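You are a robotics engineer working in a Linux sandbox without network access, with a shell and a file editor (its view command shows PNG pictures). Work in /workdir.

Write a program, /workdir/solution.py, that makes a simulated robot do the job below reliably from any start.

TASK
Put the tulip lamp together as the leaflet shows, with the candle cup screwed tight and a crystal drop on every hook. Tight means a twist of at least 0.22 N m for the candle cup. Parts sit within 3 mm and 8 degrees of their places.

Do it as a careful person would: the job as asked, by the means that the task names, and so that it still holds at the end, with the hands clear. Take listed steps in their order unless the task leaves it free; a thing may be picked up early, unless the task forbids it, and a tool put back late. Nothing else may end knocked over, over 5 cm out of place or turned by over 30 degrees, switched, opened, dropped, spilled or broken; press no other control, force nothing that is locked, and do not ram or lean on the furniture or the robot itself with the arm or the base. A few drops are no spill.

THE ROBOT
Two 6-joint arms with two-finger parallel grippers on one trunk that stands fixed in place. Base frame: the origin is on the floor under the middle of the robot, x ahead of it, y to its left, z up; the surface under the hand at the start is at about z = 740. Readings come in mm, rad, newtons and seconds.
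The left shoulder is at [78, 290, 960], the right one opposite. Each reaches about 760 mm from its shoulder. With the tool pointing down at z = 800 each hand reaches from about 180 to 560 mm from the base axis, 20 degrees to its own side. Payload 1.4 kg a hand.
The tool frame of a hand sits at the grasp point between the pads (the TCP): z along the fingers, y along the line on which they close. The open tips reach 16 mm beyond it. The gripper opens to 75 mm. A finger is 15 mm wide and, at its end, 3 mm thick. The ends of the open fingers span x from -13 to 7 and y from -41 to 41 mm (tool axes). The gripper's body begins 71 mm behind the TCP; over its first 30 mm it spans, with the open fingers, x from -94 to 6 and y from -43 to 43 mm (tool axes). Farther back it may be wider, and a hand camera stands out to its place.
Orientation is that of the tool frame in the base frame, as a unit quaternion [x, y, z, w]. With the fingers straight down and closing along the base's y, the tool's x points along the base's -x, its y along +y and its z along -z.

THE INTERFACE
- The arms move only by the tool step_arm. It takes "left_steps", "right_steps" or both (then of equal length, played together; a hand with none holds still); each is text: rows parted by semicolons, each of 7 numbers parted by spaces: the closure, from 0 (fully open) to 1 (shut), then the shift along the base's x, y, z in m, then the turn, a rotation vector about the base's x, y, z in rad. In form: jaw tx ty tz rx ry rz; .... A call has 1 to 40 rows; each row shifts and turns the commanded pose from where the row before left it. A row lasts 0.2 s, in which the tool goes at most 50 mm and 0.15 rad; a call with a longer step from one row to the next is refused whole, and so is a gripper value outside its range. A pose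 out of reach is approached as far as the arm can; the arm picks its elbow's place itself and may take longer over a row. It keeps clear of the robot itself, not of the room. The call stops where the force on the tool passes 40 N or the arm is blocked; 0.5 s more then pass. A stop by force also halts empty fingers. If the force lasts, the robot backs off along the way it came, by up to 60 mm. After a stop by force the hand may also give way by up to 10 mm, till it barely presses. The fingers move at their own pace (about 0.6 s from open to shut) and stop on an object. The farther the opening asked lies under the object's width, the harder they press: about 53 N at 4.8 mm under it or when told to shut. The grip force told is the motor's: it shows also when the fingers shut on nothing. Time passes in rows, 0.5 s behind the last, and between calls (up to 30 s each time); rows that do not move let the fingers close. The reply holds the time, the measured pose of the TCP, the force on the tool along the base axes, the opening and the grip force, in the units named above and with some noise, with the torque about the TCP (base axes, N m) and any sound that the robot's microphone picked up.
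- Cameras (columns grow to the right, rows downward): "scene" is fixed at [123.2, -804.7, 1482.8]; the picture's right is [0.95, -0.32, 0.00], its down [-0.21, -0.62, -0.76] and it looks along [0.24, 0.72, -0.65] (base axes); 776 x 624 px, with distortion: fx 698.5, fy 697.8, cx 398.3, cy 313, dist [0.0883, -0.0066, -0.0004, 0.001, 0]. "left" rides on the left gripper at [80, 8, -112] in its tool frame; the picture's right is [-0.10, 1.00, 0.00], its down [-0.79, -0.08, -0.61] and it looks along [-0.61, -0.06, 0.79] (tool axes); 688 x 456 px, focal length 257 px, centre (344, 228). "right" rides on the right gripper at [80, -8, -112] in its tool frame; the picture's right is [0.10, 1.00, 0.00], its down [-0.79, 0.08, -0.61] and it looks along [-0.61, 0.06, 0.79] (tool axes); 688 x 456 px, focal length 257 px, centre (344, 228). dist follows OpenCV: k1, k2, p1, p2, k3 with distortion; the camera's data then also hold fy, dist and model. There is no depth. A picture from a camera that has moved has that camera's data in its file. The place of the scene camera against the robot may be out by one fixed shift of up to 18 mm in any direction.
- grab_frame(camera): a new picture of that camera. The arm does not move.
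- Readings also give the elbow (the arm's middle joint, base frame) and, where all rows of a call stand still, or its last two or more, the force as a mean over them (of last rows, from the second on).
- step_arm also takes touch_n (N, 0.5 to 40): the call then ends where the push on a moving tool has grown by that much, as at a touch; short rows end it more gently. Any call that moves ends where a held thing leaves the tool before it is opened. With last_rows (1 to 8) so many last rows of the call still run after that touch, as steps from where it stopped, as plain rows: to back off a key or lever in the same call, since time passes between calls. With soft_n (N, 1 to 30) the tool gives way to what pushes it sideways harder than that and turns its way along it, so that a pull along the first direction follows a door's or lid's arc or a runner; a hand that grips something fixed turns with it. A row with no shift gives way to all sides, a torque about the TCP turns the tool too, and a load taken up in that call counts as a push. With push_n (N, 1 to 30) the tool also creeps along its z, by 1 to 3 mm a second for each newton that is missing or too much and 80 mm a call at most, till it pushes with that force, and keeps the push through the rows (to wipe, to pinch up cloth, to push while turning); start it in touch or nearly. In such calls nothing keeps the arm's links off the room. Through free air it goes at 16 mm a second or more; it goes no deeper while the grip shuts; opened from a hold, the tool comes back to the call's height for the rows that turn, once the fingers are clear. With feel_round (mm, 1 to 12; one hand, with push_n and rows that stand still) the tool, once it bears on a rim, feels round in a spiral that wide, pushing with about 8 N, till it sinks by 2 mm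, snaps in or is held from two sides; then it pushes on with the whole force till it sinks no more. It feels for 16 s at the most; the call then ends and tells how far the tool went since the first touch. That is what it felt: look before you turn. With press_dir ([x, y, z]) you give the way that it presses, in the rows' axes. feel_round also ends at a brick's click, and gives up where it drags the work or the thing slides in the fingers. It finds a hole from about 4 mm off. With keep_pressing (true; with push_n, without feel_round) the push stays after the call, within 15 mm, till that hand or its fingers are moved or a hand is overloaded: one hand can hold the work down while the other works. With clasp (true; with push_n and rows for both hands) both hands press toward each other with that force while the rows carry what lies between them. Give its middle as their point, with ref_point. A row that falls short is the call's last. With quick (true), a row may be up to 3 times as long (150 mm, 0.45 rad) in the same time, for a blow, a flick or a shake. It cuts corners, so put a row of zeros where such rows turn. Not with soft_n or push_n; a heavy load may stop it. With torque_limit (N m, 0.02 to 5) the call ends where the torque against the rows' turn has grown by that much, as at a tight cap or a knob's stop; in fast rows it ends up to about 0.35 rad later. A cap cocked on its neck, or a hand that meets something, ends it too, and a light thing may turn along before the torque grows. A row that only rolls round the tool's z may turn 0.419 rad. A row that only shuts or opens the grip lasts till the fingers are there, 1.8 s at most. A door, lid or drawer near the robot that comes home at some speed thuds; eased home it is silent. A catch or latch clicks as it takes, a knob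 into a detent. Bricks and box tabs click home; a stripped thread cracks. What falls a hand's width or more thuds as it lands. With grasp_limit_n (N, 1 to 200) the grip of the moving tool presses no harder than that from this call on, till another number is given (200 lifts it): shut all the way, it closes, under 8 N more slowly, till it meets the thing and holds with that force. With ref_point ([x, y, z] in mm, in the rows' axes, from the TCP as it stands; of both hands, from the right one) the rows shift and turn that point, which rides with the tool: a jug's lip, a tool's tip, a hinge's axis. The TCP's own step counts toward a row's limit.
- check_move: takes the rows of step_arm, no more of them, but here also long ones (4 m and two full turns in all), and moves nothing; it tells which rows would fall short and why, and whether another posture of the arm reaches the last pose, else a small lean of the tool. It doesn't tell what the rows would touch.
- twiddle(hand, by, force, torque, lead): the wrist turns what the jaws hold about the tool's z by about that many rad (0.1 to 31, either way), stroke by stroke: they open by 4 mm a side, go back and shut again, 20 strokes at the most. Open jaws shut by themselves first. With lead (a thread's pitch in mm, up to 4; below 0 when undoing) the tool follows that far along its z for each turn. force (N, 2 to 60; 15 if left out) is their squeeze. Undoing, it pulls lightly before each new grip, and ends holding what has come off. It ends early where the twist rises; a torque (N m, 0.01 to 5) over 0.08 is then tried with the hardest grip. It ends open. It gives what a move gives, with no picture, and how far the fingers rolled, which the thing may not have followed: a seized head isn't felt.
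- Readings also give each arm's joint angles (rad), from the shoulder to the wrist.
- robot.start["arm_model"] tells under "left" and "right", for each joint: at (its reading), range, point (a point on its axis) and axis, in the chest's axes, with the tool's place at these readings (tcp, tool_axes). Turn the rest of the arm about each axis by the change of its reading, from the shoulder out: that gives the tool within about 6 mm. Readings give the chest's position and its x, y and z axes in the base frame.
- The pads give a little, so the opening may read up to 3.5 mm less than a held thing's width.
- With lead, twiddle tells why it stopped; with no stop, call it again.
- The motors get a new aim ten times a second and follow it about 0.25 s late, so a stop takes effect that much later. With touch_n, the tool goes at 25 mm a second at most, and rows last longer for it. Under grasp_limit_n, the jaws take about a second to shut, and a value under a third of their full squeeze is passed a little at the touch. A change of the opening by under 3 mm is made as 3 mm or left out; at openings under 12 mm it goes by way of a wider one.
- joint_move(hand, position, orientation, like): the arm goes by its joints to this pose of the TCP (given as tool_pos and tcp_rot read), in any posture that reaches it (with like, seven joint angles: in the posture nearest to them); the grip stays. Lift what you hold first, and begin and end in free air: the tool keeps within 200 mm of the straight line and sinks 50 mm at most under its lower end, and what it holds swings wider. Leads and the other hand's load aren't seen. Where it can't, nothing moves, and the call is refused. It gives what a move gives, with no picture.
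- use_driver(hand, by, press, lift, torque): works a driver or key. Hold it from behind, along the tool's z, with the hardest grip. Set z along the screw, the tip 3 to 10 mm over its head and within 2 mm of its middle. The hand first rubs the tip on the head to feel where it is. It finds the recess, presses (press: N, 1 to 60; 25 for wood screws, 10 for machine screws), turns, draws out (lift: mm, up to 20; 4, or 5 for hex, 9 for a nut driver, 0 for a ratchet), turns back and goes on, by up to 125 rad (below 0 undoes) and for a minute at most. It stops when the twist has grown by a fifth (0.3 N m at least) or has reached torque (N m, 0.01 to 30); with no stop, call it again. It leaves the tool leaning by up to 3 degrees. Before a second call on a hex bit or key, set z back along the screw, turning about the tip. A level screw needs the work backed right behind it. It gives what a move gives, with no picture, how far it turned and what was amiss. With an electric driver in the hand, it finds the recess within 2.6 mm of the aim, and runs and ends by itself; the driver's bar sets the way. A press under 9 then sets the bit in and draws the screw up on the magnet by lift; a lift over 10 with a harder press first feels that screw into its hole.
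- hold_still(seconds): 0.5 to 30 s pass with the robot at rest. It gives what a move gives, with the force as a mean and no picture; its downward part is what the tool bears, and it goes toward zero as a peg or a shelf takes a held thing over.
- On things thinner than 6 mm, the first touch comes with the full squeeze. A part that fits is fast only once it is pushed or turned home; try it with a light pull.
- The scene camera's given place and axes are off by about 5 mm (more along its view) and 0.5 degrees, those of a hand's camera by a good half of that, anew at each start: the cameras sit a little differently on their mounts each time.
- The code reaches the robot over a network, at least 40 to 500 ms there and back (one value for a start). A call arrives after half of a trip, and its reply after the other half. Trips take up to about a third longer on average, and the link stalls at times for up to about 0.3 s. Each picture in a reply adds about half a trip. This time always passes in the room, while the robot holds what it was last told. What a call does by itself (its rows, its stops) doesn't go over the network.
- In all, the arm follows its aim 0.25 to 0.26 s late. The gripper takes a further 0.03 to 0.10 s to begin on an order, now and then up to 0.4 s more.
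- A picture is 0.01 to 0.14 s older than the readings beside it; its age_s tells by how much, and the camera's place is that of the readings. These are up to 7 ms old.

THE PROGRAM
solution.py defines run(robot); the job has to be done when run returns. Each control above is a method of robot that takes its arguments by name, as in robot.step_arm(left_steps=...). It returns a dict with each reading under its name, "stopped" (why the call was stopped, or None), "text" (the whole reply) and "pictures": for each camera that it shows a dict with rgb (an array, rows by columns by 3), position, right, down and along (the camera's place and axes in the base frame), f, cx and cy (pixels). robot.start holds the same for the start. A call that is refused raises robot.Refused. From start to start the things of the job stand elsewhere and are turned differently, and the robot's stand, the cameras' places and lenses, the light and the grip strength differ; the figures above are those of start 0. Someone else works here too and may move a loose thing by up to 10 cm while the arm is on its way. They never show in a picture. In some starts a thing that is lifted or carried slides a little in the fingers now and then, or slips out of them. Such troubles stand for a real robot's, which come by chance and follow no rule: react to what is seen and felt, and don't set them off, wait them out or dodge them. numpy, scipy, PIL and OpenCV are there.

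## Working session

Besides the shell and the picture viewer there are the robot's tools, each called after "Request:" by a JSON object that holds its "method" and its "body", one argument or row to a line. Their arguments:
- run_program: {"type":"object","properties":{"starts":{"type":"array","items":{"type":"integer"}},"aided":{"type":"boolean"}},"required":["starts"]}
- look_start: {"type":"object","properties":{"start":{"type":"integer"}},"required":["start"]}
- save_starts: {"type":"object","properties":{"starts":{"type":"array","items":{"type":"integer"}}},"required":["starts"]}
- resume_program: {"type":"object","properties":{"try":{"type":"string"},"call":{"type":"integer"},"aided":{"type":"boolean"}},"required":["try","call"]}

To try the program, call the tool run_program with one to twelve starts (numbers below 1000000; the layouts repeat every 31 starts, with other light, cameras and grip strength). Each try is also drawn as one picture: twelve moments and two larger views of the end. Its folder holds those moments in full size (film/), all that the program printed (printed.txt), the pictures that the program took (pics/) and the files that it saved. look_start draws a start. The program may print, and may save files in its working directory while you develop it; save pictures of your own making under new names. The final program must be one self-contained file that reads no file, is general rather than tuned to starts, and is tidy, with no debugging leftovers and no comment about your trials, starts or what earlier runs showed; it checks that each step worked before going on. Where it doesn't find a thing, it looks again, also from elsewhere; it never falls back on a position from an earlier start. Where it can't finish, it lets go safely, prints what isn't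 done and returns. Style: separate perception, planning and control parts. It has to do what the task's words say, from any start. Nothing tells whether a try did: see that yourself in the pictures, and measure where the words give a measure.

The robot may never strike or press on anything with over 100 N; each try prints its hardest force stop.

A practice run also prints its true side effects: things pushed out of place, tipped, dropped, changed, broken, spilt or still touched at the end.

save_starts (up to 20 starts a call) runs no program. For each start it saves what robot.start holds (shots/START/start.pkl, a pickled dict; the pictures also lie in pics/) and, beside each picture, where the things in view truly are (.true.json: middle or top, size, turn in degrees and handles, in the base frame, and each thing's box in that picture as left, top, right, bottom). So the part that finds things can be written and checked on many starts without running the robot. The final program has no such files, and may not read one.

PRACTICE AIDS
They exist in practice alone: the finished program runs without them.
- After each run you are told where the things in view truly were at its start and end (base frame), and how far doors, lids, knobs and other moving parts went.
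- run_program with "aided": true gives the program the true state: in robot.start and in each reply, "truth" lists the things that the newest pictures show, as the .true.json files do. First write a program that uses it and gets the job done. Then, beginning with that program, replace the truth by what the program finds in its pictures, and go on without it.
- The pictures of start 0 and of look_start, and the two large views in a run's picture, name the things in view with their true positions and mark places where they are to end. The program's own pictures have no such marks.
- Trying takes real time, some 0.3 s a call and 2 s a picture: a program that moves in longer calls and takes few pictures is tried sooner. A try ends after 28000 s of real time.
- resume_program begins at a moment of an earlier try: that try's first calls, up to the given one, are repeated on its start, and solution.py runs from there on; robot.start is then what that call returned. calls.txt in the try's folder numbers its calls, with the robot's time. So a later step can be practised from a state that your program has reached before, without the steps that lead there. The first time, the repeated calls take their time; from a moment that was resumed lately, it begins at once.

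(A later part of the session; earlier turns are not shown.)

```bash
cd /workdir && cat src/40_world.py src/35_search.py
```

```text
# ======================================================================
# Perception: the state of the workplace
# ======================================================================

def standing(shift, turn=0.0):
    """The spread of a thing that stands on the table."""
    return (shift, shift, 0, 0, 0, turn)


def loose(shift, turn):
    return (shift,) * 3 + (turn,) * 3


def kind_of(name):
    return name.split()[0]


def at_hook(hook, attitude, eye=HOOK[1] - (0, EYE_PLAY)):
    """The pose of a drop whose eye is at this (r, z) in a hook's frame."""
    return hook @ pose((eye[0], 0, eye[1]), attitude) @ pose(-EYE_HEIGHT * UP)


def frozen(item):
    """A copy of a body or view that no fit moves."""
    item = copy(item)
    item.frame = Frame(item.frame.world())
    if isinstance(item, View):
        item.screens = [frozen(screen) for screen in item.screens]
    else:
        item.fitted = False
    return item


class Workplace:
    """Keeps one consistent estimate of the arms, the cameras and the things."""

    LANDMARKS = ("foot", "dish", "stem", "cup", "shade", "candle")
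    DRIFT = 0.03                # the share of its prior spread that each unknown regains per look

    def __init__(self, robot):
        self.robot = robot
        self.hands = [Hand(name, robot.start) for name in HANDS]
        self.scene_camera = Frame(camera_pose(robot.start["pictures"]["scene"]), loose(12, 0.012))
        self.belief = Belief()
        self.things = {}
        self.table = None

    def other(self, hand):
        return self.hands[1 - self.hands.index(hand)]

    def pose(self, name):
        return self.things[name].frame.world()

    def carried_by(self, name):
        """The names of the things that rest on this one."""
        return [body.name for body in self.things.values() if body.frame.parent is self.things[name].frame]

    def family(self, name):
        """The names of a thing and of all that it bears."""
        names = [name]
        for each in names:
            names += self.carried_by(each) if each in self.things else []
        return names

    def holder(self, name):
        return next((hand for hand in self.hands if hand.held and hand.held.name == name), None)

    def hook(self, number, turn=0.0):
        """A hook's pose, which lies on the dish's axis with x along the hook."""
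        return self.pose("dish") @ upright(0, 0, number * 60 * DEG + turn, 0)

    def hook_near(self, drop):
        return round(heading(apply(inverse(self.pose("dish")) @ drop, EYE_HEIGHT * UP)) / DEG / 60) % 6

    def free_hooks(self):
        return sorted(set(range(6)) - {self.hook_near(self.pose(name)) for name in self.carried_by("dish")})

    def free_holes(self):
        taken = [self.things[name].frame.local()[:3, 3] for name in self.carried_by("rack")]
        return [pose(hole) for hole in RACK_HOLES if all(np.linalg.norm(each - hole) > 20 for each in taken)]

    def imagined(self):
        """A copy in which things can be moved about at will."""
        place, frames = copy(self), {body.frame: copy(body.frame) for body in self.things.values()}
        for frame in frames.values():
            frame.parent = frames.get(frame.parent, frame.parent)
        place.things = {name: Body(name, body.shape, frames[body.frame]) for name, body in self.things.items()}
        return place

    # ---- what rests on what

    def stand(self, name, T, doubt=25.0):
        """Enter a thing as standing on the table about there."""
        spread = standing(doubt, 0.2 if name in ("dish", "rack", "leaflet", "block", "foot") else 0)
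        self.attach(name, None, upright(T[0, 3], T[1, 3], heading(T[:, 0])), spread)

    def attach(self, name, parent, local, spread, axes=None):
        body = self.things.setdefault(name, Body(name, SHAPES[kind_of(name)], Frame(local)))
        body.frame.seat(local, spread, parent, axes)

    def hang(self, name, number, turn):
        """Enter a drop as hanging on a hook."""
        local = at_hook(upright(0, 0, number * 60 * DEG, 0), rotation(UP * turn))
        self.attach(name, self.things["dish"].frame, local, (2, 2, 2, 0.05, 0.05, 0.2))

    def loosen(self, name, spread, axes=None):
        """Allow for a thing having shifted on what carries it."""
        frame = self.things[name].frame
        frame.seat(frame.local(), spread, frame.parent, axes)

    # ---- pictures

    def view(self, hand=None, picture=None):
        """A picture from a hand's camera, or from the scene camera, with what may hide things in it."""
        camera = hand.name if hand else "scene"
        picture = picture or self.robot.grab_frame(camera=camera)["pictures"][camera]
        view = View(picture, hand.calibration.camera_frame(hand.frame.parent) if hand else self.scene_camera)
        for each in self.hands:
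            view.screens += each.screens() + ([] if each is hand else each.link_screens())
        return view

    def _commit(self, fit):
        lasting = [self.scene_camera.unknowns] + [body.frame.unknowns for body in self.things.values()]
        fit.commit(lasting + [unknowns for hand in self.hands for unknowns in hand.calibration.lasting()])
        self.belief.covariance += self.DRIFT ** 2 * np.eye(len(self.belief.covariance))

    def gauge_camera(self, hand, view):
        """Learn how a hand's camera sits on its mount from the edges of the fingers."""
        view = copy(view)
        view.screens = []
        fingers = Body(hand.name, finger_borders(hand.opening), Frame(np.eye(4), loose(0.2, 0), view.frame.parent))
        self._commit(Fit([view], [fingers], self.belief).run((10, 6, 3, 2)))

    def refine(self, views, reaches=(9, 5, 3, 2)):
        """Fit everything to these views, but for things that aren't where they should be.

        Returns the support of each thing together with what it bears.
        """
        bodies = [copy(body) for body in self.things.values()]
        fit = Fit(views, bodies, self.belief).run(reaches)
        own = {body.name: fit.support(body) for body in bodies}

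        def whole(name):
            return Support(*np.sum([own[each] for each in self.family(name)], axis=0))
        astray = [each for name in own if whole(name).doubtful() for each in self.family(name)]
        if astray:
            fit.undo()
            for body in bodies:
                body.fitted = body.name not in astray
            fit = Fit(views, bodies, self.belief).run(reaches)
            own.update({body.name: fit.support(body) for body in bodies if body.fitted})
        self._commit(fit)
        return {name: whole(name) for name in own}

    def best_pose(self, name, poses, spread, views, axes=None):
        """Of the fits of one thing that begin at these poses, the pose and support of the best."""
        views = [frozen(view) for view in views]
        others = [frozen(body) for body in self.things.values() if body.name not in self.family(name)]
        results = []
        for T in poses:
            body = Body(name, SHAPES[kind_of(name)], Frame(T, spread, axes=axes))
            support = Fit(views, [body] + others).run((14, 7, 3, 2)).support(body)
            results.append((body.frame.world(), support))
        return max(results, key=lambda result: result[1].found * result[1].share(), default=(None, Support(0, 0)))

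    # ---- finding things on the table

    def search(self, kind, views, near=None):
        """Look for a thing that stands on the table, all over it or near a place, and enter it if found."""
        grid = (Grid((170, -660), (1060, 660), 8.0) if near is None
                else Grid(near[:2] - 130, near[:2] + 130, 4.0))
        others = [body for body in self.things.values() if body.name not in self.family(kind)]
        poses = [seen.pose for seen in find_on_table(views, kind, grid, self.table, others, 12)]
        if kind in ("leaflet", "block"):
            poses = [T @ upright(0, 0, turn, 0) for T in poses[:4] for turn in (0, -0.13, 0.13)]
        else:
            poses = poses[:2]
        T, support = self.best_pose(kind, poses, standing(25, 0.2), views)
        if support.found < 15 or support.share() < 0.33:
            return False
        if kind == "dish":
            T = T @ upright(0, 0, hook_turn(views, T), 0)
        elif kind == "foot" and "dish" in self.family(kind):
            T = upright(T[0, 3], T[1, 3], heading(self.pose(kind)[:, 0]))
            T = T @ upright(0, 0, hook_turn(views, T @ self.things["dish"].frame.local()), 0)
        elif kind in self.things and kind != "leaflet":
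            old = heading(self.pose(kind)[:, 0])
            period = LOOKS[kind].period
            T = upright(T[0, 3], T[1, 3], old + (wrap(heading(T[:, 0]) - old, period) if period else 0))
        self.stand(kind, T, 8.0)
        return True

    def relocate(self, name, views, near=None):
        """Look for a thing wherever it may have got to, and enter it if found."""
        kind = kind_of(name)
        if kind == "drop":
            holes = self.free_holes() + [self.things[name].frame.local()] * (name in self.carried_by("rack"))
            hooks = self.free_hooks() + [self.hook_near(self.pose(name))] * (name in self.carried_by("dish"))
            seats = {"rack": holes, "dish": [at_hook(upright(0, 0, k * 60 * DEG, 0), np.eye(3)) for k in hooks]}
        else:
            turn = heading((inverse(self.pose("foot")) @ self.pose(name))[:, 0])
            seats = {"foot": [upright(0, 0, turn, z) for z in np.arange(SEATS[name], ENTRIES[name], 7)] if name in SEATS else []}
        for parent, poses in seats.items():
            T, support = self.best_pose(name, [self.pose(parent) @ each for each in poses], (2, 2, 3, 0.06, 0.06, 0.3), views)
            if support.sure():
                self.attach(name, self.things[parent].frame, inverse(self.pose(parent)) @ T, loose(1.5, 0.03))
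                return True
        return kind in LOOKS and self.search(name, views, near)

    def search_in_hand(self, hand, views, before):
        """Look for a held thing that may have slid or swung in the fingers."""
        name, tool = hand.held.name, hand.tool()
        poses = [shifted(turned(self.pose(name), tool[:3, :3] @ (roll, swing, 0), tool[:3, 3]), -sink * UP)
                 for roll, swing, sink in [(0, 0, 0), (0, 0, 6), (0, 0, 13), (0, 0.2, 2), (0, -0.2, 2), (0.13, 0, 0), (-0.13, 0, 0)]]
        T, support = self.best_pose(name, poses, (4, 0.6, 4, 0.08, 0.15, 0.04), views, tool)
        if not support.sure() or support.share() < before.share() + 0.1:
            return False
        self.attach(name, hand.frame, inverse(tool) @ T, loose(1.0, 0.02))
        return True

    def _align(self, views):
        """Move the cameras till the sightings of each landmark fall on one place."""
        grid, matches = Grid((170, -660), (900, 660), 8.0), []
        for kind in self.LANDMARKS:
            sightings = find_on_table(views, kind, grid, self.table, self.things.values(), 45)
            if len(sightings) >= 2:
                self.stand(kind, sightings[0].pose)
                middle = np.tile(SHAPES[kind].middle * UP, (2, 1))
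                matches += [Match(view, self.things[kind], middle, np.eye(2), view.project(apply(T, middle))[0],
                                  np.full(2, 0.15 * score ** 2)) for view, T, score in sightings]
        fit = Fit(views, list(self.things.values()), self.belief)
        fit.matches = matches
        for scale in (20, 12, 8, 5, 3, 2, 2):
            fit.step(scale)
        return fit.run((7, 4, 2))

    def survey(self, views):
        """Find the things, and how the arms and cameras are off, from views all over the table."""
        self.things, self.table = {}, TableTop(views)
        aligned = self._align(views)
        self.things, self.table = {}, TableTop(views)
        for kind in LOOKS:
            self.search(kind, views)
        self.enter_drops()
        self._commit(Fit(views, list(self.things.values()), self.belief, aligned).run((5, 3, 2)))

    def enter_drops(self):
        if "rack" in self.things:
            for k, hole in enumerate(RACK_HOLES):
                self.attach(f"drop {k + 1}", self.things["rack"].frame, pose(hole), (0.7, 0.7, 0, 0.02, 0.02, 0.05))
# ======================================================================
# Perception: searching the table for a kind of thing
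# ======================================================================

# The main material, how far inside and outside of the silhouette to test it, the turn after
# which the thing looks the same, and the step in which turns are tried.
Looks = namedtuple("Looks", "material depth period step")
LOOKS = {
    "foot": Looks(RED, 9.0, 0, 0),
    "shade": Looks(RED, 7.0, 0, 0),
    "dish": Looks(BRASS, 7.0, 0, 0),
    "rack": Looks(BEECH, 11.0, 180 * DEG, 10 * DEG),
    "leaflet": Looks(PALE, 18.0, 360 * DEG, 7.5 * DEG),
    "stem": Looks(RED, 5.0, 0, 0),
    "cup": Looks(BRASS, 5.0, 0, 0),
    "block": Looks(BEECH, 7.0, 90 * DEG, 15 * DEG),
    "candle": Looks(WAX, 4.5, 0, 0),
}
ELEVATION_STEP = 8 * DEG


@lru_cache(maxsize=None)
def silhouette_taps(kind, elevation, bearing):
    """Pairs of points just inside and outside the silhouette, for an eye toward +x."""
    shape, looks = SHAPES[kind], LOOKS[kind]
    eye = shape.middle + (350 + shape.size) * (np.cos(elevation) * level(bearing) + np.sin(elevation) * UP)
    lines = shape.outline(eye, shape.size / 10)
    lines = chosen(lines, (lines.inner != PLAIN) & (lines.radius == 0))
    across = unit(np.cross(lines.along, lines.point - eye))
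    inner, outer = (np.r_[lines.point - side * across, lines.point + side * across] for side in (looks.depth, -looks.depth))
    good = shape.hides(eye, 3 * inner - 2 * eye) & ~shape.hides(eye, 3 * outer - 2 * eye)
    good = np.flatnonzero(good)[::max(good.sum() // 40, 1)]
    return tuple((points[good] @ rotation(UP * bearing)).astype(np.float32) for points in (inner, outer))


class Grid:
    """Places on the table at which things are looked for."""

    def __init__(self, low, high, spacing=6.0):
        self.spacing = spacing
        x, y = np.meshgrid(*(np.arange(a, b, spacing) for a, b in zip(low, high)), indexing="ij")
        self.shape = x.shape
        self.points = np.c_[x.ravel(), y.ravel(), np.full(x.size, TABLE_Z)]

    def widened(self, scores, radius):
        """The best score within a radius of each place."""
        size = 2 * int(radius / self.spacing) + 1
        disc = cv2.getStructuringElement(cv2.MORPH_ELLIPSE, (size, size))
        return cv2.dilate(scores.reshape(self.shape), disc).ravel()

    def distances(self, point):
        return np.hypot(*(self.points[:, :2] - point[:2]).T)


class TableTop:
    """The extent of the table: the hull of the places where the pictures show its wood."""

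    def __init__(self, views):
        self.grid = Grid((120, -760), (1120, 760), 8.0)
        votes = np.zeros(self.grid.shape)
        for view in views:
            pixels, depth = view.project(self.grid.points.reshape(self.grid.shape + (3,)))
            in_sight = (depth > 50) & (pixels > 0).all(2) & (pixels < view.corner).all(2)
            votes += in_sight * (sample(view.maps[WALNUT], pixels) - 0.7 * sample(view.maps[PALE], pixels))
        wood = cv2.morphologyEx(np.uint8(votes > 0.8), cv2.MORPH_OPEN, np.ones((5, 5)))
        patches = cv2.findContours(wood, cv2.RETR_EXTERNAL, cv2.CHAIN_APPROX_SIMPLE)[0]
        if not patches:
            raise Trouble("the table isn't in sight")
        corners = max(patches, key=cv2.contourArea)[:, 0, ::-1] * self.grid.spacing + self.grid.points[0, :2]
        self.sides = ConvexHull(corners).equations

    def margin(self, points):
        """How far points lie within the table's edge."""
        return -(np.asarray(points)[..., :2] @ self.sides[:, :2].T + self.sides[:, 2]).max(-1)


def material_at(view, material, places, toward, taps):
    """The mean of a material's map at these taps, for a thing at each place that faces `toward`."""
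    camera = inverse(view.frame.world())
    axes = np.stack([toward, np.cross(UP, toward), np.broadcast_to(UP, toward.shape)], axis=1) @ camera[:3, :3].T
    local = apply(camera, places).astype(np.float32)[:, None] + taps @ axes.astype(np.float32)
    pixels = view.f * local[..., :2] / np.maximum(local[..., 2:], 1) + (view.centre - 0.5).astype(np.float32)
    return cv2.remap(view.maps[material], pixels, None, cv2.INTER_LINEAR, borderMode=cv2.BORDER_CONSTANT)


def score_places(view, kind, grid, free):
    """How well a thing standing at each place would explain the picture, and its best turn there."""
    looks = LOOKS[kind]
    sight = view.frame.world()[:3, 3] - grid.points - SHAPES[kind].middle * UP
    toward = unit(sight * (1, 1, 0))
    bins = np.round(np.arcsin(unit(sight)[:, 2]) / ELEVATION_STEP).astype(int)
    pixel, depth = view.project(grid.points + SHAPES[kind].middle * UP)
    border = SHAPES[kind].size * view.f / np.maximum(depth, 1)[:, None] / 2
    bins[~free | (depth < 90) | (pixel < -border).any(1) | (pixel > view.corner + border).any(1)] = 0
    scores, yaws = np.zeros(len(sight), np.float32), np.zeros(len(sight))
    bearings = np.arange(0, looks.period - 1e-6, looks.step) if looks.period else [0.0]
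    for elevation, bearing in product(np.unique(bins[bins > 0]), bearings):
        k = np.flatnonzero(bins == elevation)
        if kind == "leaflet":                                   # it faces the robot
            k = k[toward[k] @ level(bearing) > np.cos(40 * DEG)]
        if not len(k):
            continue
        inner, outer = silhouette_taps(kind, elevation * ELEVATION_STEP, bearing)
        k = k[material_at(view, looks.material, grid.points[k], toward[k], inner[::5]).mean(1) > 0.25]
        if len(k):
            inside, outside = (material_at(view, looks.material, grid.points[k], toward[k], taps) for taps in (inner, outer))
            score = (inside - outside).mean(1)
            better = score > scores[k]
            scores[k[better]] = score[better]
            yaws[k[better]] = np.arctan2(toward[k[better], 1], toward[k[better], 0]) - bearing
    return scores, yaws


def footprint_gaps(grid, kind, others):
    """For each place, how far a thing there would be from the other things."""
    radius = {"rack": 65.0, "leaflet": 60.0, "block": 30.0}.get(kind) or SHAPES[kind].pieces[0].r.max()
    gaps = np.full(len(grid.points), np.inf)
    for body in others:
        local = apply(inverse(body.frame.world()), grid.points + 5 * UP)
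        gaps = np.minimum(gaps, body.shape.distance(local, within=radius) - radius)
    return gaps


Sighting = namedtuple("Sighting", "view pose score")


def find_on_table(views, kind, grid, table, others, doubt):
    """The sightings of a thing that agree best, in views whose cameras may be off by `doubt` mm."""
    free = (footprint_gaps(grid, kind, others) > -8) & (table.margin(grid.points) > (40 if kind == "leaflet" else -10))
    maps = [score_places(view, kind, grid, free) for view in views]
    votes = sum(grid.widened(np.maximum(scores - 0.2, 0) ** 2, doubt) for scores, _ in maps)
    near = grid.distances(grid.points[np.argmax(votes)]) <= doubt + grid.spacing
    sightings = []
    for view, (scores, yaws) in zip(views, maps):
        k = np.argmax(scores * near)
        if scores[k] > 0.3 and near[k]:
            sightings.append(Sighting(view, upright(*grid.points[k, :2], yaws[k]), float(scores[k])))
    return sorted(sightings, key=lambda sighting: -sighting.score)


def hook_turn(views, dish):
    """The turn about its own axis that lays the hooks of a dish with this pose on brass."""
    turns = np.arange(-30, 30, 2) * DEG
    wire = HOOK[1] + np.linspace(0, 0.9, 6)[:, None] * (HOOK[2] - HOOK[1])
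    angles = (turns[:, None] + np.arange(6) * 60 * DEG)[..., None]
    points = np.stack(np.broadcast_arrays(np.cos(angles) * wire[:, 0], np.sin(angles) * wire[:, 0], wire[:, 1]), axis=-1)
    scores = np.zeros(len(turns))
    for view in views:
        brass = view.maps[BRASS]
        thin = cv2.GaussianBlur(brass - cv2.morphologyEx(brass, cv2.MORPH_OPEN, np.ones((9, 9))), (0, 0), 1.2)
        pixels = view.project(apply(dish, points.reshape(len(turns), -1, 3)))[0]
        scores += sample(thin, pixels).mean(1)
    return turns[np.argmax(scores)]
```

```bash
cd /workdir && cat src/50_planning.py
```

```text
# ======================================================================
# Planning: room to move
# ======================================================================

AMPLE = 30.0                    # gaps wider than this are all the same
ARM_GUARD, TRUNK_GUARD = 36.0, 8.0      # what the robot itself keeps between its parts
RAISING = np.array([0, -1.0, 0.15, 0.6, 0, 0])      # a change of posture that lifts the hand


def gap(a, b, guard=0.0):
    """The gap between two solids, each a shape with its pose, less a guard."""
    (shape_a, T_a), (shape_b, T_b), ample = a, b, AMPLE + guard
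    least = np.linalg.norm(apply(T_a, shape_a.middle) - apply(T_b, shape_b.middle)) - shape_a.size - shape_b.size
    if least < ample:
        a_in_b = inverse(T_b) @ T_a
        least = shape_b.distance(apply(a_in_b, shape_a.middle)[None], np.inf)[0] - shape_a.size
        if least < ample:
            least = min(shape_b.distance(apply(a_in_b, shape_a.cloud), ample).min(),
                        shape_a.distance(apply(inverse(a_in_b), shape_b.cloud), ample).min())
    return least - guard


def height_over_table(solid):
    shape, T = solid
    return (shape.cloud @ T[2, :3]).min() + T[2, 3] - TABLE_Z


def load_of(hand):
    """What a hand holds, as a shape with its pose in the tool frame."""
    return hand.held and (hand.held.shape, hand.held.frame.local())


def arm_solids(hand, q, opening, load=None):
    """The fingers, palm, camera, wrist, forearm, upper arm and, if any, the load."""
    T = hand.tool_at(q)
    links = hand.kinematics.link_solids(hand.calibration.true_joints(q))[::-1]
    return ([(finger_shape(round(opening)), T), (PALM, T), (STALK, T)] + links
            + ([(load[0], T @ load[1])] if load else []))


def present_solids(hand):
    return arm_solids(hand, hand.q, hand.opening, load_of(hand))


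class Clearance:
    """Measures how far one arm, with its load, keeps from everything else.

    The fingers may touch the things in `felt`, the load those in `met`; "table" may be among them.
    """

    def __init__(self, place, hand, opening, load=None, felt=(), met=(), absent=(), other_arm=()):
        self.hand, self.opening, self.load, self.felt, self.met = hand, opening, load, felt, met
        self.things = {name: (body.shape, body.frame.world()) for name, body in place.things.items()
                       if name not in absent and all(body is not each.held for each in place.hands)}
        self.other_arm = list(other_arm)

    def __call__(self, q, needed=-np.inf):
        """The least gap at a posture; the search ends at one under `needed`."""
        least = AMPLE
        for k, solid in enumerate(arm_solids(self.hand, q, self.opening, self.load)):
            spared = self.felt if k == 0 else self.met if k == 6 else ()
            if "table" not in spared:
                least = min(least, height_over_table(solid))
            others = ([(other, ARM_GUARD) for other in self.other_arm]
                      + [(other, 0.0) for name, other in self.things.items() if name not in spared]
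                      + [((part, np.eye(4)), TRUNK_GUARD) for part in TRUNK if k not in (4, 5)])
            for other, guard in others:
                if least < needed:
                    return least
                least = min(least, gap(solid, other, guard))
        return least

    def least(self, postures, needed):
        least = AMPLE
        for q in postures:
            least = least if least < needed else min(least, self(q, needed))
        return least


def joint_distance(a, b):
    return np.linalg.norm((b - a) * (1.3, 1.3, 1.0, 0.7, 0.6, 0.35))


def densified(corners, step=0.045):
    """The postures along straight pieces in joint space, without the first."""
    return [q for a, b in zip(corners, corners[1:]) for q in np.linspace(a, b, int(joint_distance(a, b) / step) + 2)[1:]]


def straight(start, end, step=8.0):
    """The poses along the straight way from one to another, without the first."""
    d = difference(start, end)
    count = int(max(np.linalg.norm(d[:3]), 100 * np.linalg.norm(d[3:])) / step) + 1
    return [blend(start, end, k / count) for k in range(1, count + 1)]


def detour(is_free, start, goal):
    """The corners of a way that is found by growing a random tree from either end, or None."""
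    dice, trees = np.random.default_rng(0), [[[start]], [[goal]]]
    for count in range(70):
        target = (start + dice.uniform() * (goal - start) + dice.uniform(0, 0.6) * RAISING
                  + dice.normal(0, (0.3, 0.25, 0.3, 0.4, 0.4, 0.3)))
        for tree in trees[::1 if count % 2 else -1]:
            branch = min(tree, key=lambda corners: joint_distance(corners[-1], target))
            tree.append(branch + list(takewhile(is_free, densified([branch[-1], target])))[-1:])
            target = tree[-1][-1]
        if joint_distance(trees[0][-1][-1], trees[1][-1][-1]) < 1e-6:
            corners = trees[0][-1] + trees[1][-1][-2::-1]
            for k in range(len(corners) - 2, 0, -1):
                if all(map(is_free, densified([corners[k - 1], corners[k + 1]]))):
                    del corners[k]
            return corners
    return None


def route(clearance, goal):
    """A free way from the present posture to another, or None. It may be as tight as its ends only near them."""
    start = clearance.hand.q
    ends = [(q, clearance(q) - 1.5) for q in (start, goal)]
    plain = [[]] + [vias for lift in (0.12, 0.25, 0.45) for vias in (
        [goal + lift * RAISING], [start + lift * RAISING], [start + lift * RAISING, goal + lift * RAISING])]

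    def is_free(margin, q):
        needed = min(margin, *(room + 25 * joint_distance(q, end) for end, room in ends))
        return clearance.hand.kinematics.slack(q) > 0 and clearance(q, needed) >= needed
    for margin in (22, 12, 6):
        for vias in plain:
            path = densified([start] + vias + [goal])
            if all(is_free(margin, q) for q in path[2::3] + path[0::3] + path[1::3]):
                return path
        corners = margin < 22 and detour(partial(is_free, margin), start, goal)
        if corners:
            return densified(corners)
    return None


def strain(hand, q):
    """How much a posture is to be avoided; infinite if it can't be had."""
    slack = hand.kinematics.slack(q)
    if slack < 0.06:
        return np.inf
    return 0.1 / slack + 0.6 * (q[4] - np.pi / 2) ** 2 + 0.08 * q[5] ** 2


def crowding(least_gap, needed=3.0):
    return np.inf if least_gap < needed else 8 / least_gap


def crampedness(room):
    return (np.maximum(130 - room, 0) / 45) ** 2


def cheapest(candidates, surcharge):
    """The best of some (cost, item) pairs, once a surcharge is added, which is worked out for promising ones only."""
    best_cost, best = np.inf, None
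    for cost, item in sorted(candidates, key=lambda candidate: candidate[0]):
        if cost + 0.5 >= best_cost:
            break
        cost += surcharge(item)
        if cost < best_cost:
            best_cost, best = cost, item
    return best_cost, best


# ======================================================================
# Planning: where to take hold and how to put down
# ======================================================================

# The tool's pose on an upright part, the fingers' opening before and at the grip, a cost,
# and by how much the closing fingers tip the part over toward the hand.
Hold = namedtuple("Hold", "tool opening width cost scoop", defaults=[np.eye(4)])
Pick = namedtuple("Pick", "hand hold tool")         # the tool's pose is in the part's frame
Way = namedtuple("Way", "cost start goal")          # two poses between which a part goes straight to its place
Errand = namedtuple("Errand", "name ways met")      # a part, the ways to its place, and what it may touch there
STANDOFF = 50.0


def hold_on_axis(height, tilt, pad=(0, 0, 0), aside=0):
    """The tool pose that has this point between the pads on the part's axis."""
    return pose(UP * height, tool_axes(aside * DEG, tilt * DEG)) @ pose(-np.array(pad, float))


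def pinch_on_rim(swing, side):
    """The tool pose that has the shade's flared lip between the pads, swung in the plane of that lip."""
    flare = rotation([0, -SHADE_FLARE, 0]) @ np.diag([-1.0, 1, -1]) @ rotation(UP * side * 90 * DEG)
    return pose((-SHADE_LIP[0], 0, SHADE_LIP[1]), flare @ rotation([0, swing * DEG, 0])) @ pose((-swing / 20, 0, -9.5))


def holds_of(kind):
    if kind == "foot":
        return [Hold(hold_on_axis(122, tilt), 45, 7.8, abs(tilt - 25) / 60) for tilt in (0, 15, 30, 45, 60, 70)]
    if kind == "stem":
        return [Hold(hold_on_axis(56, tilt, (0, 0, 4)), 68, 37.5, abs(tilt - 40) / 50) for tilt in (15, 30, 40, 50, 60, 68)]
    if kind == "dish":
        return [Hold(hold_on_axis(6.5, tilt, (tilt / 14, 0, 12.5)), 48, 32, tilt / 60) for tilt in (0, 10, 20, 30, 40, 50)]
    if kind == "cup":
        return [Hold(hold_on_axis(28, tilt, (0, 0, 7)), 75, 55, tilt / 30) for tilt in (0, 15, 30, 45, 55)]
    if kind == "candle":
        return [Hold(hold_on_axis(52, tilt, (0, 0, 4)), 48, 20, abs(tilt - 35) / 50) for tilt in (15, 25, 35, 45, 55, 65)]
    if kind == "drop":
        return [Hold(hold_on_axis(38, tilt, (0, 0, 7), aside), 30, 14.5, abs(tilt - 55) / 20 + abs(aside) / 25)
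                for tilt in (34, 41, 48, 55) for aside in (0, 15, -15, 30, -30, 45, -45)]
    return [Hold(pinch_on_rim(swing, side), 26, 5, 0.5 * (swing / 30) ** 2) for swing in (0, 15, 30, 45, 58) for side in (1, -1)]


def far_holds_of(kind):
    """Awkward holds that reach farther, good for fetching a part nearer."""
    if kind == "dish":
        return [Hold(shifted(hold_on_axis(6.5, tilt, (2, 0, 11.5)), (-HOOK[1, 0] - 1, 0, 0)), 24, 2.4, 2 + tilt / 60)
                for tilt in (40, 48)]
    if kind == "shade":
        pinches = [(pinch_on_rim(0, side), -side * scoop * DEG) for side in (1, -1) for scoop in (14, 26, 38)]
        return [Hold(tool @ scoop, 30, 5, 2 + 3 * abs(angle), scoop) for tool, angle in pinches
                for scoop in [turned(np.eye(4), (angle, 0, 0), np.array([0, 0, 9.5]))]]
    return []


def backed_off(tool, distance=STANDOFF):
    return shifted(tool, -distance * tool[:3, 2])


def drawn_back(hand, tool, distance=STANDOFF):
    """The tool backed off, and tilted outward if the arm is too short for that."""
    tool = backed_off(tool, distance)
    axis = unit(np.cross(tool[:3, 3] - hand.base(), UP))
    for tilt in np.linspace(0, distance / 150, 6):
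        tilted = turned(tool, tilt * axis, tool[:3, 3])
        if hand.kinematics.slack(hand.posture_for(tilted)) > 0.05:
            return tilted
    return tool


def on_cup(T, hold, turn):
    return upright(T[0, 3], T[1, 3], turn, T[2, 3]) @ hold.tool


def longest_run(flags):
    """The indices of the longest unbroken stretch of true flags that lie on a circle."""
    best, run = [], []
    for k in list(range(len(flags))) * 2:
        run = (run + [k])[-len(flags):] if flags[k] else []
        best = max(best, run, key=len)
    return best


def spaced(spots, costs, count, spacing=40.0):
    """The cheapest places that keep a distance from each other, as (cost, place) pairs."""
    kept = []
    for k in np.argsort(costs):
        if len(kept) < count and all(np.linalg.norm(spots[k] - other) > spacing for _, other in kept):
            kept.append((costs[k], spots[k]))
    return kept


class Planner:
    """Chooses holds, places and viewpoints."""

    def __init__(self, place):
        self.place = place

    # ---- errands

    @staticmethod
    def lowered(name, goal, rise, met):
        goals = [goal @ upright(0, 0, turn * DEG, 0) for turn in range(0, 360, 10)]
        return Errand(name, [Way(0, shifted(each, rise * UP), each) for each in goals], met)

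    def onto_table(self, name, spot):
        return self.lowered(name, upright(*spot[:2]), 30, ["table"])

    def onto_lamp(self, name):
        goal = self.place.pose("foot") @ pose(SEATS[name] * UP)
        return self.lowered(name, goal, TOPS[name] + 18 - SEATS[name], self.place.family("foot"))

    @staticmethod
    def onto_hook(name, hooks):
        attitudes = [(abs(twist) / 30 + tip / 8, rotation([0, tip * DEG, 0]) @ rotation(UP * (turn + twist) * DEG))
                     for turn in (0, 180) for twist in (0, -14, 14) for tip in (0, 7, 14)]
        return Errand(name, [Way(cost, at_hook(hook, attitude, HOOK[2] + (22, 1)), at_hook(hook, attitude))
                             for hook in hooks for cost, attitude in attitudes], ["dish"])

    def aside(self, hand):
        """The handiest errand that rids a hand of what it holds, or None."""
        place, name = self.place, hand.held.name
        if kind_of(name) == "drop":
            errands = [(0, self.lowered(name, place.pose("rack") @ hole, 30, ["rack"])) for hole in place.free_holes()]
        else:
            spots, room, reaches = self.free_spots(name)
            costs = np.abs(reaches[place.hands.index(hand)] - 440) / 60 + crampedness(room)
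            errands = [(cost, self.onto_table(name, spot)) for cost, spot in spaced(spots, costs, 12)]
        return cheapest(errands, lambda errand: self.put(errand, hand, hand.held.frame.local(), hand.hold.opening)[0])[1]

    def rise_to_clear(self, name):
        """How far to lift a part so that it is free of the table, the rack or the lamp."""
        offset = (self.place.pose(name) - self.place.pose("foot"))[:3, 3]
        if name in TOPS and np.hypot(*offset[:2]) < 25:
            return max(TOPS[name] + 18 - offset[2], 1)
        return np.clip(37 - offset[2], 1, 32)

    def way_out(self, name):
        """The poses through which a held part gets free of the hook, or of whatever else it is at."""
        place, T = self.place, self.place.pose(name)
        if kind_of(name) == "drop":
            hook = place.hook(place.hook_near(T))
            eye = apply(inverse(hook) @ T, EYE_HEIGHT * UP)[::2]
            if np.linalg.norm(eye - HOOK[1]) < 20:
                points = [HOOK[1]] * bool(eye[0] < HOOK[1, 0] + 3) + [HOOK[2] + (2, 1), HOOK[2] + (22, 1)]
                return [at_hook(hook, (inverse(hook) @ T)[:3, :3], point) for point in points]
        return [shifted(T, self.rise_to_clear(name) * UP)]

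    # ---- taking and putting

    def pick(self, errand, holds=None):
        """The best way to take a part for an errand, with its cost."""
        place, name, T = self.place, errand.name, self.place.pose(errand.name)
        candidates, later = [], {}
        for hand, hold in product(place.hands, holds or holds_of(kind_of(name))):
            step = 180 if kind_of(name) == "drop" else 60 if hold.width < 3 else 10
            for turn in range(0, 360, step):
                tool = upright(0, 0, turn * DEG, 0) @ hold.tool
                candidates.append((strain(hand, hand.posture_for(T @ tool)) + hold.cost, Pick(hand, hold, tool)))

        def surcharge(pick):
            hand, hold, tool = pick.hand, pick.hold, T @ pick.tool
            if later.get((hand, id(hold))) == np.inf:
                return np.inf
            clearance = Clearance(place, hand, hold.opening, felt=[name, "table"])
            postures = [hand.posture_for(each) for each in (tool, drawn_back(hand, tool, 25), drawn_back(hand, tool))]
            if min(hand.kinematics.slack(q) for q in postures + [hand.posture_for(shifted(tool, 30 * UP))]) < 0.03:
                return np.inf
            cost = crowding(clearance.least(postures, 3))
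            if cost < np.inf and (hand, id(hold)) not in later:
                later[hand, id(hold)] = self.put(errand, hand, hold.scoop @ inverse(hold.tool), hold.opening)[0] - 0.3
            return cost + later.get((hand, id(hold)), 0)
        return cheapest(candidates, surcharge)

    def put(self, errand, hand, grip, opening):
        """The best way for a part that has the pose `grip` in the hand, with its cost."""
        load, back = (self.place.things[errand.name].shape, grip), inverse(grip)
        clearance = Clearance(self.place, hand, opening, load, ["table"], errand.met, [errand.name])

        def postures(way):
            return [hand.posture_for(T @ back) for T in (way.goal, way.start)]
        ahead = [way for way in errand.ways if (way.goal - way.start)[:3, 3] @ (way.goal @ back)[:3, 2] > 0
                 and strain(hand, hand.posture_for(way.goal @ back)) < np.inf]
        return cheapest([(way.cost + max(strain(hand, q) for q in postures(way)), way) for way in ahead],
                        lambda way: crowding(clearance.least(postures(way), 2), 2))

    def turning(self, wanted):
        """A hand and hold that turn the cup clockwise, with the turn to begin at and the longest stroke."""
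        T, step = self.place.pose("cup"), 10 * DEG
        candidates = []
        for hand, hold in product(self.place.hands, holds_of("cup")):
            postures = [hand.posture_for(on_cup(T, hold, k * step)) for k in range(36)]
            run = longest_run([strain(hand, q) < 2.2 for q in postures])
            if len(run) > 3:
                candidates.append((hold.cost + max(wanted / step / len(run), 1), (hand, hold, postures, run)))

        def surcharge(candidate):
            hand, hold, postures, run = candidate
            clearance = Clearance(self.place, hand, hold.opening, felt=["cup"])
            before, run[:] = len(run), longest_run([k in run and clearance(postures[k], 6) >= 6 for k in range(36)])
            return max(wanted / step / len(run), 1) - max(wanted / step / before, 1) if len(run) > 3 else np.inf
        best = cheapest(candidates, surcharge)[1]
        if best is None:
            return None
        hand, hold, _, run = best
        stroke = min(wanted, (len(run) - 1) * step)
        return hand, hold, run[0] * step + ((len(run) - 1) * step + stroke) / 2, stroke

    def bare(self):
        """A planner for the workplace without the drops that hang."""
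        place = self.place.imagined()
        for name in place.carried_by("dish"):
            del place.things[name]
        return Planner(place)

    def pick_for_any_hook(self, name):
        """The best way to take a drop, with its cost, were the lamp turned to suit."""
        return self.bare().pick(self.onto_hook(name, [self.place.hook(0, turn * DEG) for turn in range(0, 360, 20)]))

    def next_drop(self):
        """Of the drops that don't hang yet, the nearest one that can be taken."""
        place = self.place
        names = sorted((name for name in place.things if kind_of(name) == "drop" and name not in place.carried_by("dish")),
                       key=lambda name: place.pose(name)[0, 3])
        return next((name for name in names if self.pick_for_any_hook(name)[1]), names[0])

    def turn_for(self, name):
        """How far to turn the lamp clockwise, so that a free hook suits the way in which a drop can be taken."""
        place, pick, bare, step = self.place, self.pick_for_any_hook(name)[1], self.bare(), 10 * DEG
        if pick is None:
            raise Trouble(f"the {name} is out of reach")
        costs = np.array([bare.put(self.onto_hook(name, [place.hook(0, k * step)]), pick.hand, inverse(pick.hold.tool),
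                                   pick.hold.opening)[0] for k in range(36)])
        ease = np.maximum(costs.min() + 1.0 - costs, 0) ** 0.5
        gains = [sum(ease[(6 * number - k) % 36] for number in place.free_hooks()) for k in range(36)]
        return 0.0 if gains[0] > 0.4 else (2 + np.argmax((gains - np.arange(36) / 30)[2:])) * step

    def viewpoint(self, hand, points, beside, keep_off=(), across=None):
        """A posture from which a hand's camera sees these points well, if given across this line of sight."""
        place, target = self.place, np.mean(points, axis=0)
        mount = hand.calibration.mount.local()
        clearance = Clearance(place, hand, hand.opening, load_of(hand), other_arm=beside + list(keep_off))
        screens = list(clearance.things.values()) + beside
        eyes = [target + distance * (np.cos(rise) * level(azimuth) + np.sin(rise) * UP) for distance in (170, 220, 290)
                for rise in np.array([8, 22, 40]) * DEG for azimuth in np.arange(0, 360, 15) * DEG]
        tools = [pose(eye, tool_axes(heading(target - eye) + aside * DEG, tilt * DEG)) @ pose(-mount[:3, 3])
                 for eye in eyes if np.hypot(*(eye - hand.base())[:2]) < 520
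                 for aside, tilt in product((-32, 0, 32), (10, 30, 50, 70))]

        def cost_of(tool):
            camera = tool @ mount
            local = apply(inverse(camera), points)
            slopes = np.abs(local[:, :2]) / np.maximum(local[:, 2:], 1)
            if (slopes > (1.1, 0.75)).any():
                return np.inf
            sight = target - camera[:3, 3]
            alike = 0 if across is None else (unit(sight * (1, 1, 0)) @ unit(across * (1, 1, 0))) ** 2
            return np.linalg.norm(sight) / 100 + 3 * alike + 1.5 * unit(sight)[2] ** 2 + 0.5 * slopes.max()
        options = [(cost_of(tool), tool) for tool in tools]
        options = [(cost, hand.posture_for(tool)) for cost, tool in options if cost < np.inf]
        candidates = [(cost + strain(hand, q), q) for cost, q in options] + [(cost_of(hand.tool()) - 0.6, hand.q)]

        def surcharge(q):
            tool = hand.tool_at(q)
            eye, hidden = apply(tool, mount[:3, 3]), np.zeros(len(points), bool)
            fronts = points + 22 * unit(eye - points)
            for shape, T in screens + [(finger_shape(round(hand.opening), 3), tool), (PALM, tool)]:
                hidden |= shape.hides(apply(inverse(T), eye), apply(inverse(T), fronts))
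            return np.inf if hidden.mean() > 0.7 else 5 * hidden.mean() + crowding(clearance(q, 14), 14)
        return cheapest([each for each in candidates if each[0] < np.inf], surcharge)[1]

    # ---- places on the table

    def free_spots(self, name):
        """Places on the table with room for a thing, the room that each has, and how far it is from each arm."""
        place, grid = self.place, Grid((260, -420), (620, 421), 15.0)
        cloud = place.things[name].shape.cloud
        radius, room = np.hypot(*cloud[:, :2].T).max(), np.full(len(grid.points), 150.0)
        for other, body in place.things.items():
            if other not in place.family(name) and all(body is not hand.held for hand in place.hands):
                local = inverse(body.frame.world())
                for z in (5, 35, 110):
                    room = np.minimum(room, body.shape.distance(apply(local, grid.points + z * UP), 150))
        good = (room > radius + 8) & (place.table.margin(grid.points) > min(radius, 60) + 12)
        spots = grid.points[good]
        return spots, room[good], np.array([np.hypot(*(spots - hand.base())[:, :2].T) for hand in place.hands])

    def supposing(self, name, T):
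        """A planner for the workplace as it would be with a thing standing there."""
        place = self.place.imagined()
        place.stand(name, T)
        return Planner(place)

    def handy_spot(self, name, holds):
        """Where to fetch a part to, so that it can be taken anew for the lamp."""
        spots, room, reaches = self.free_spots(name)
        costs = np.abs(reaches.min(0) - 400) / 60 + crampedness(room)

        def surcharge(spot):
            then = self.supposing(name, upright(*spot[:2]))
            return self.pick(self.onto_table(name, spot), holds)[0] + then.pick(then.onto_lamp(name))[0]
        return cheapest(spaced(spots, costs, 8), surcharge)[1]

    def lamp_spot(self):
        """Where to build: within one hand's reach from above and the other's from the side, with room."""
        spots, room, reaches = self.free_spots("foot")
        near, far = np.sort(reaches, axis=0)
        to_rack = reaches[np.argmin([np.linalg.norm(hand.base() - self.place.pose("rack")[:3, 3]) for hand in self.place.hands])]
        costs = (np.maximum(near - 385, 0) / 50 + np.maximum(near - 480, 0) / 10 + np.maximum(300 - near, 0) / 40
                 + np.maximum(far - 540, 0) / 50 + np.maximum(450 - to_rack, 0) / 15 + crampedness(room))

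        def surcharge(spot):
            moving = self.pick(self.onto_table("foot", spot))[0]
            return np.inf if moving == np.inf else self.supposing("foot", upright(*spot[:2])).hindrance()
        return cheapest(spaced(spots, costs, 10), surcharge)[1]

    def hindrance(self):
        """Build the lamp in thought, and add up the costs of the steps that aren't easy."""
        place, total = self.place, 0.0
        for name in ("stem", "dish", "cup", "candle", "shade"):
            total += np.clip(self.pick(self.onto_lamp(name))[0] - 4, 0, 6)
            place.attach(name, place.things["foot"].frame, pose(SEATS[name] * UP), loose(0, 0))
            if name == "cup":
                total += 20 * (self.turning(210 * DEG) is None)
                total += np.clip(self.pick_for_any_hook(self.next_drop())[0] - 6, 0, 12)
        return total
```

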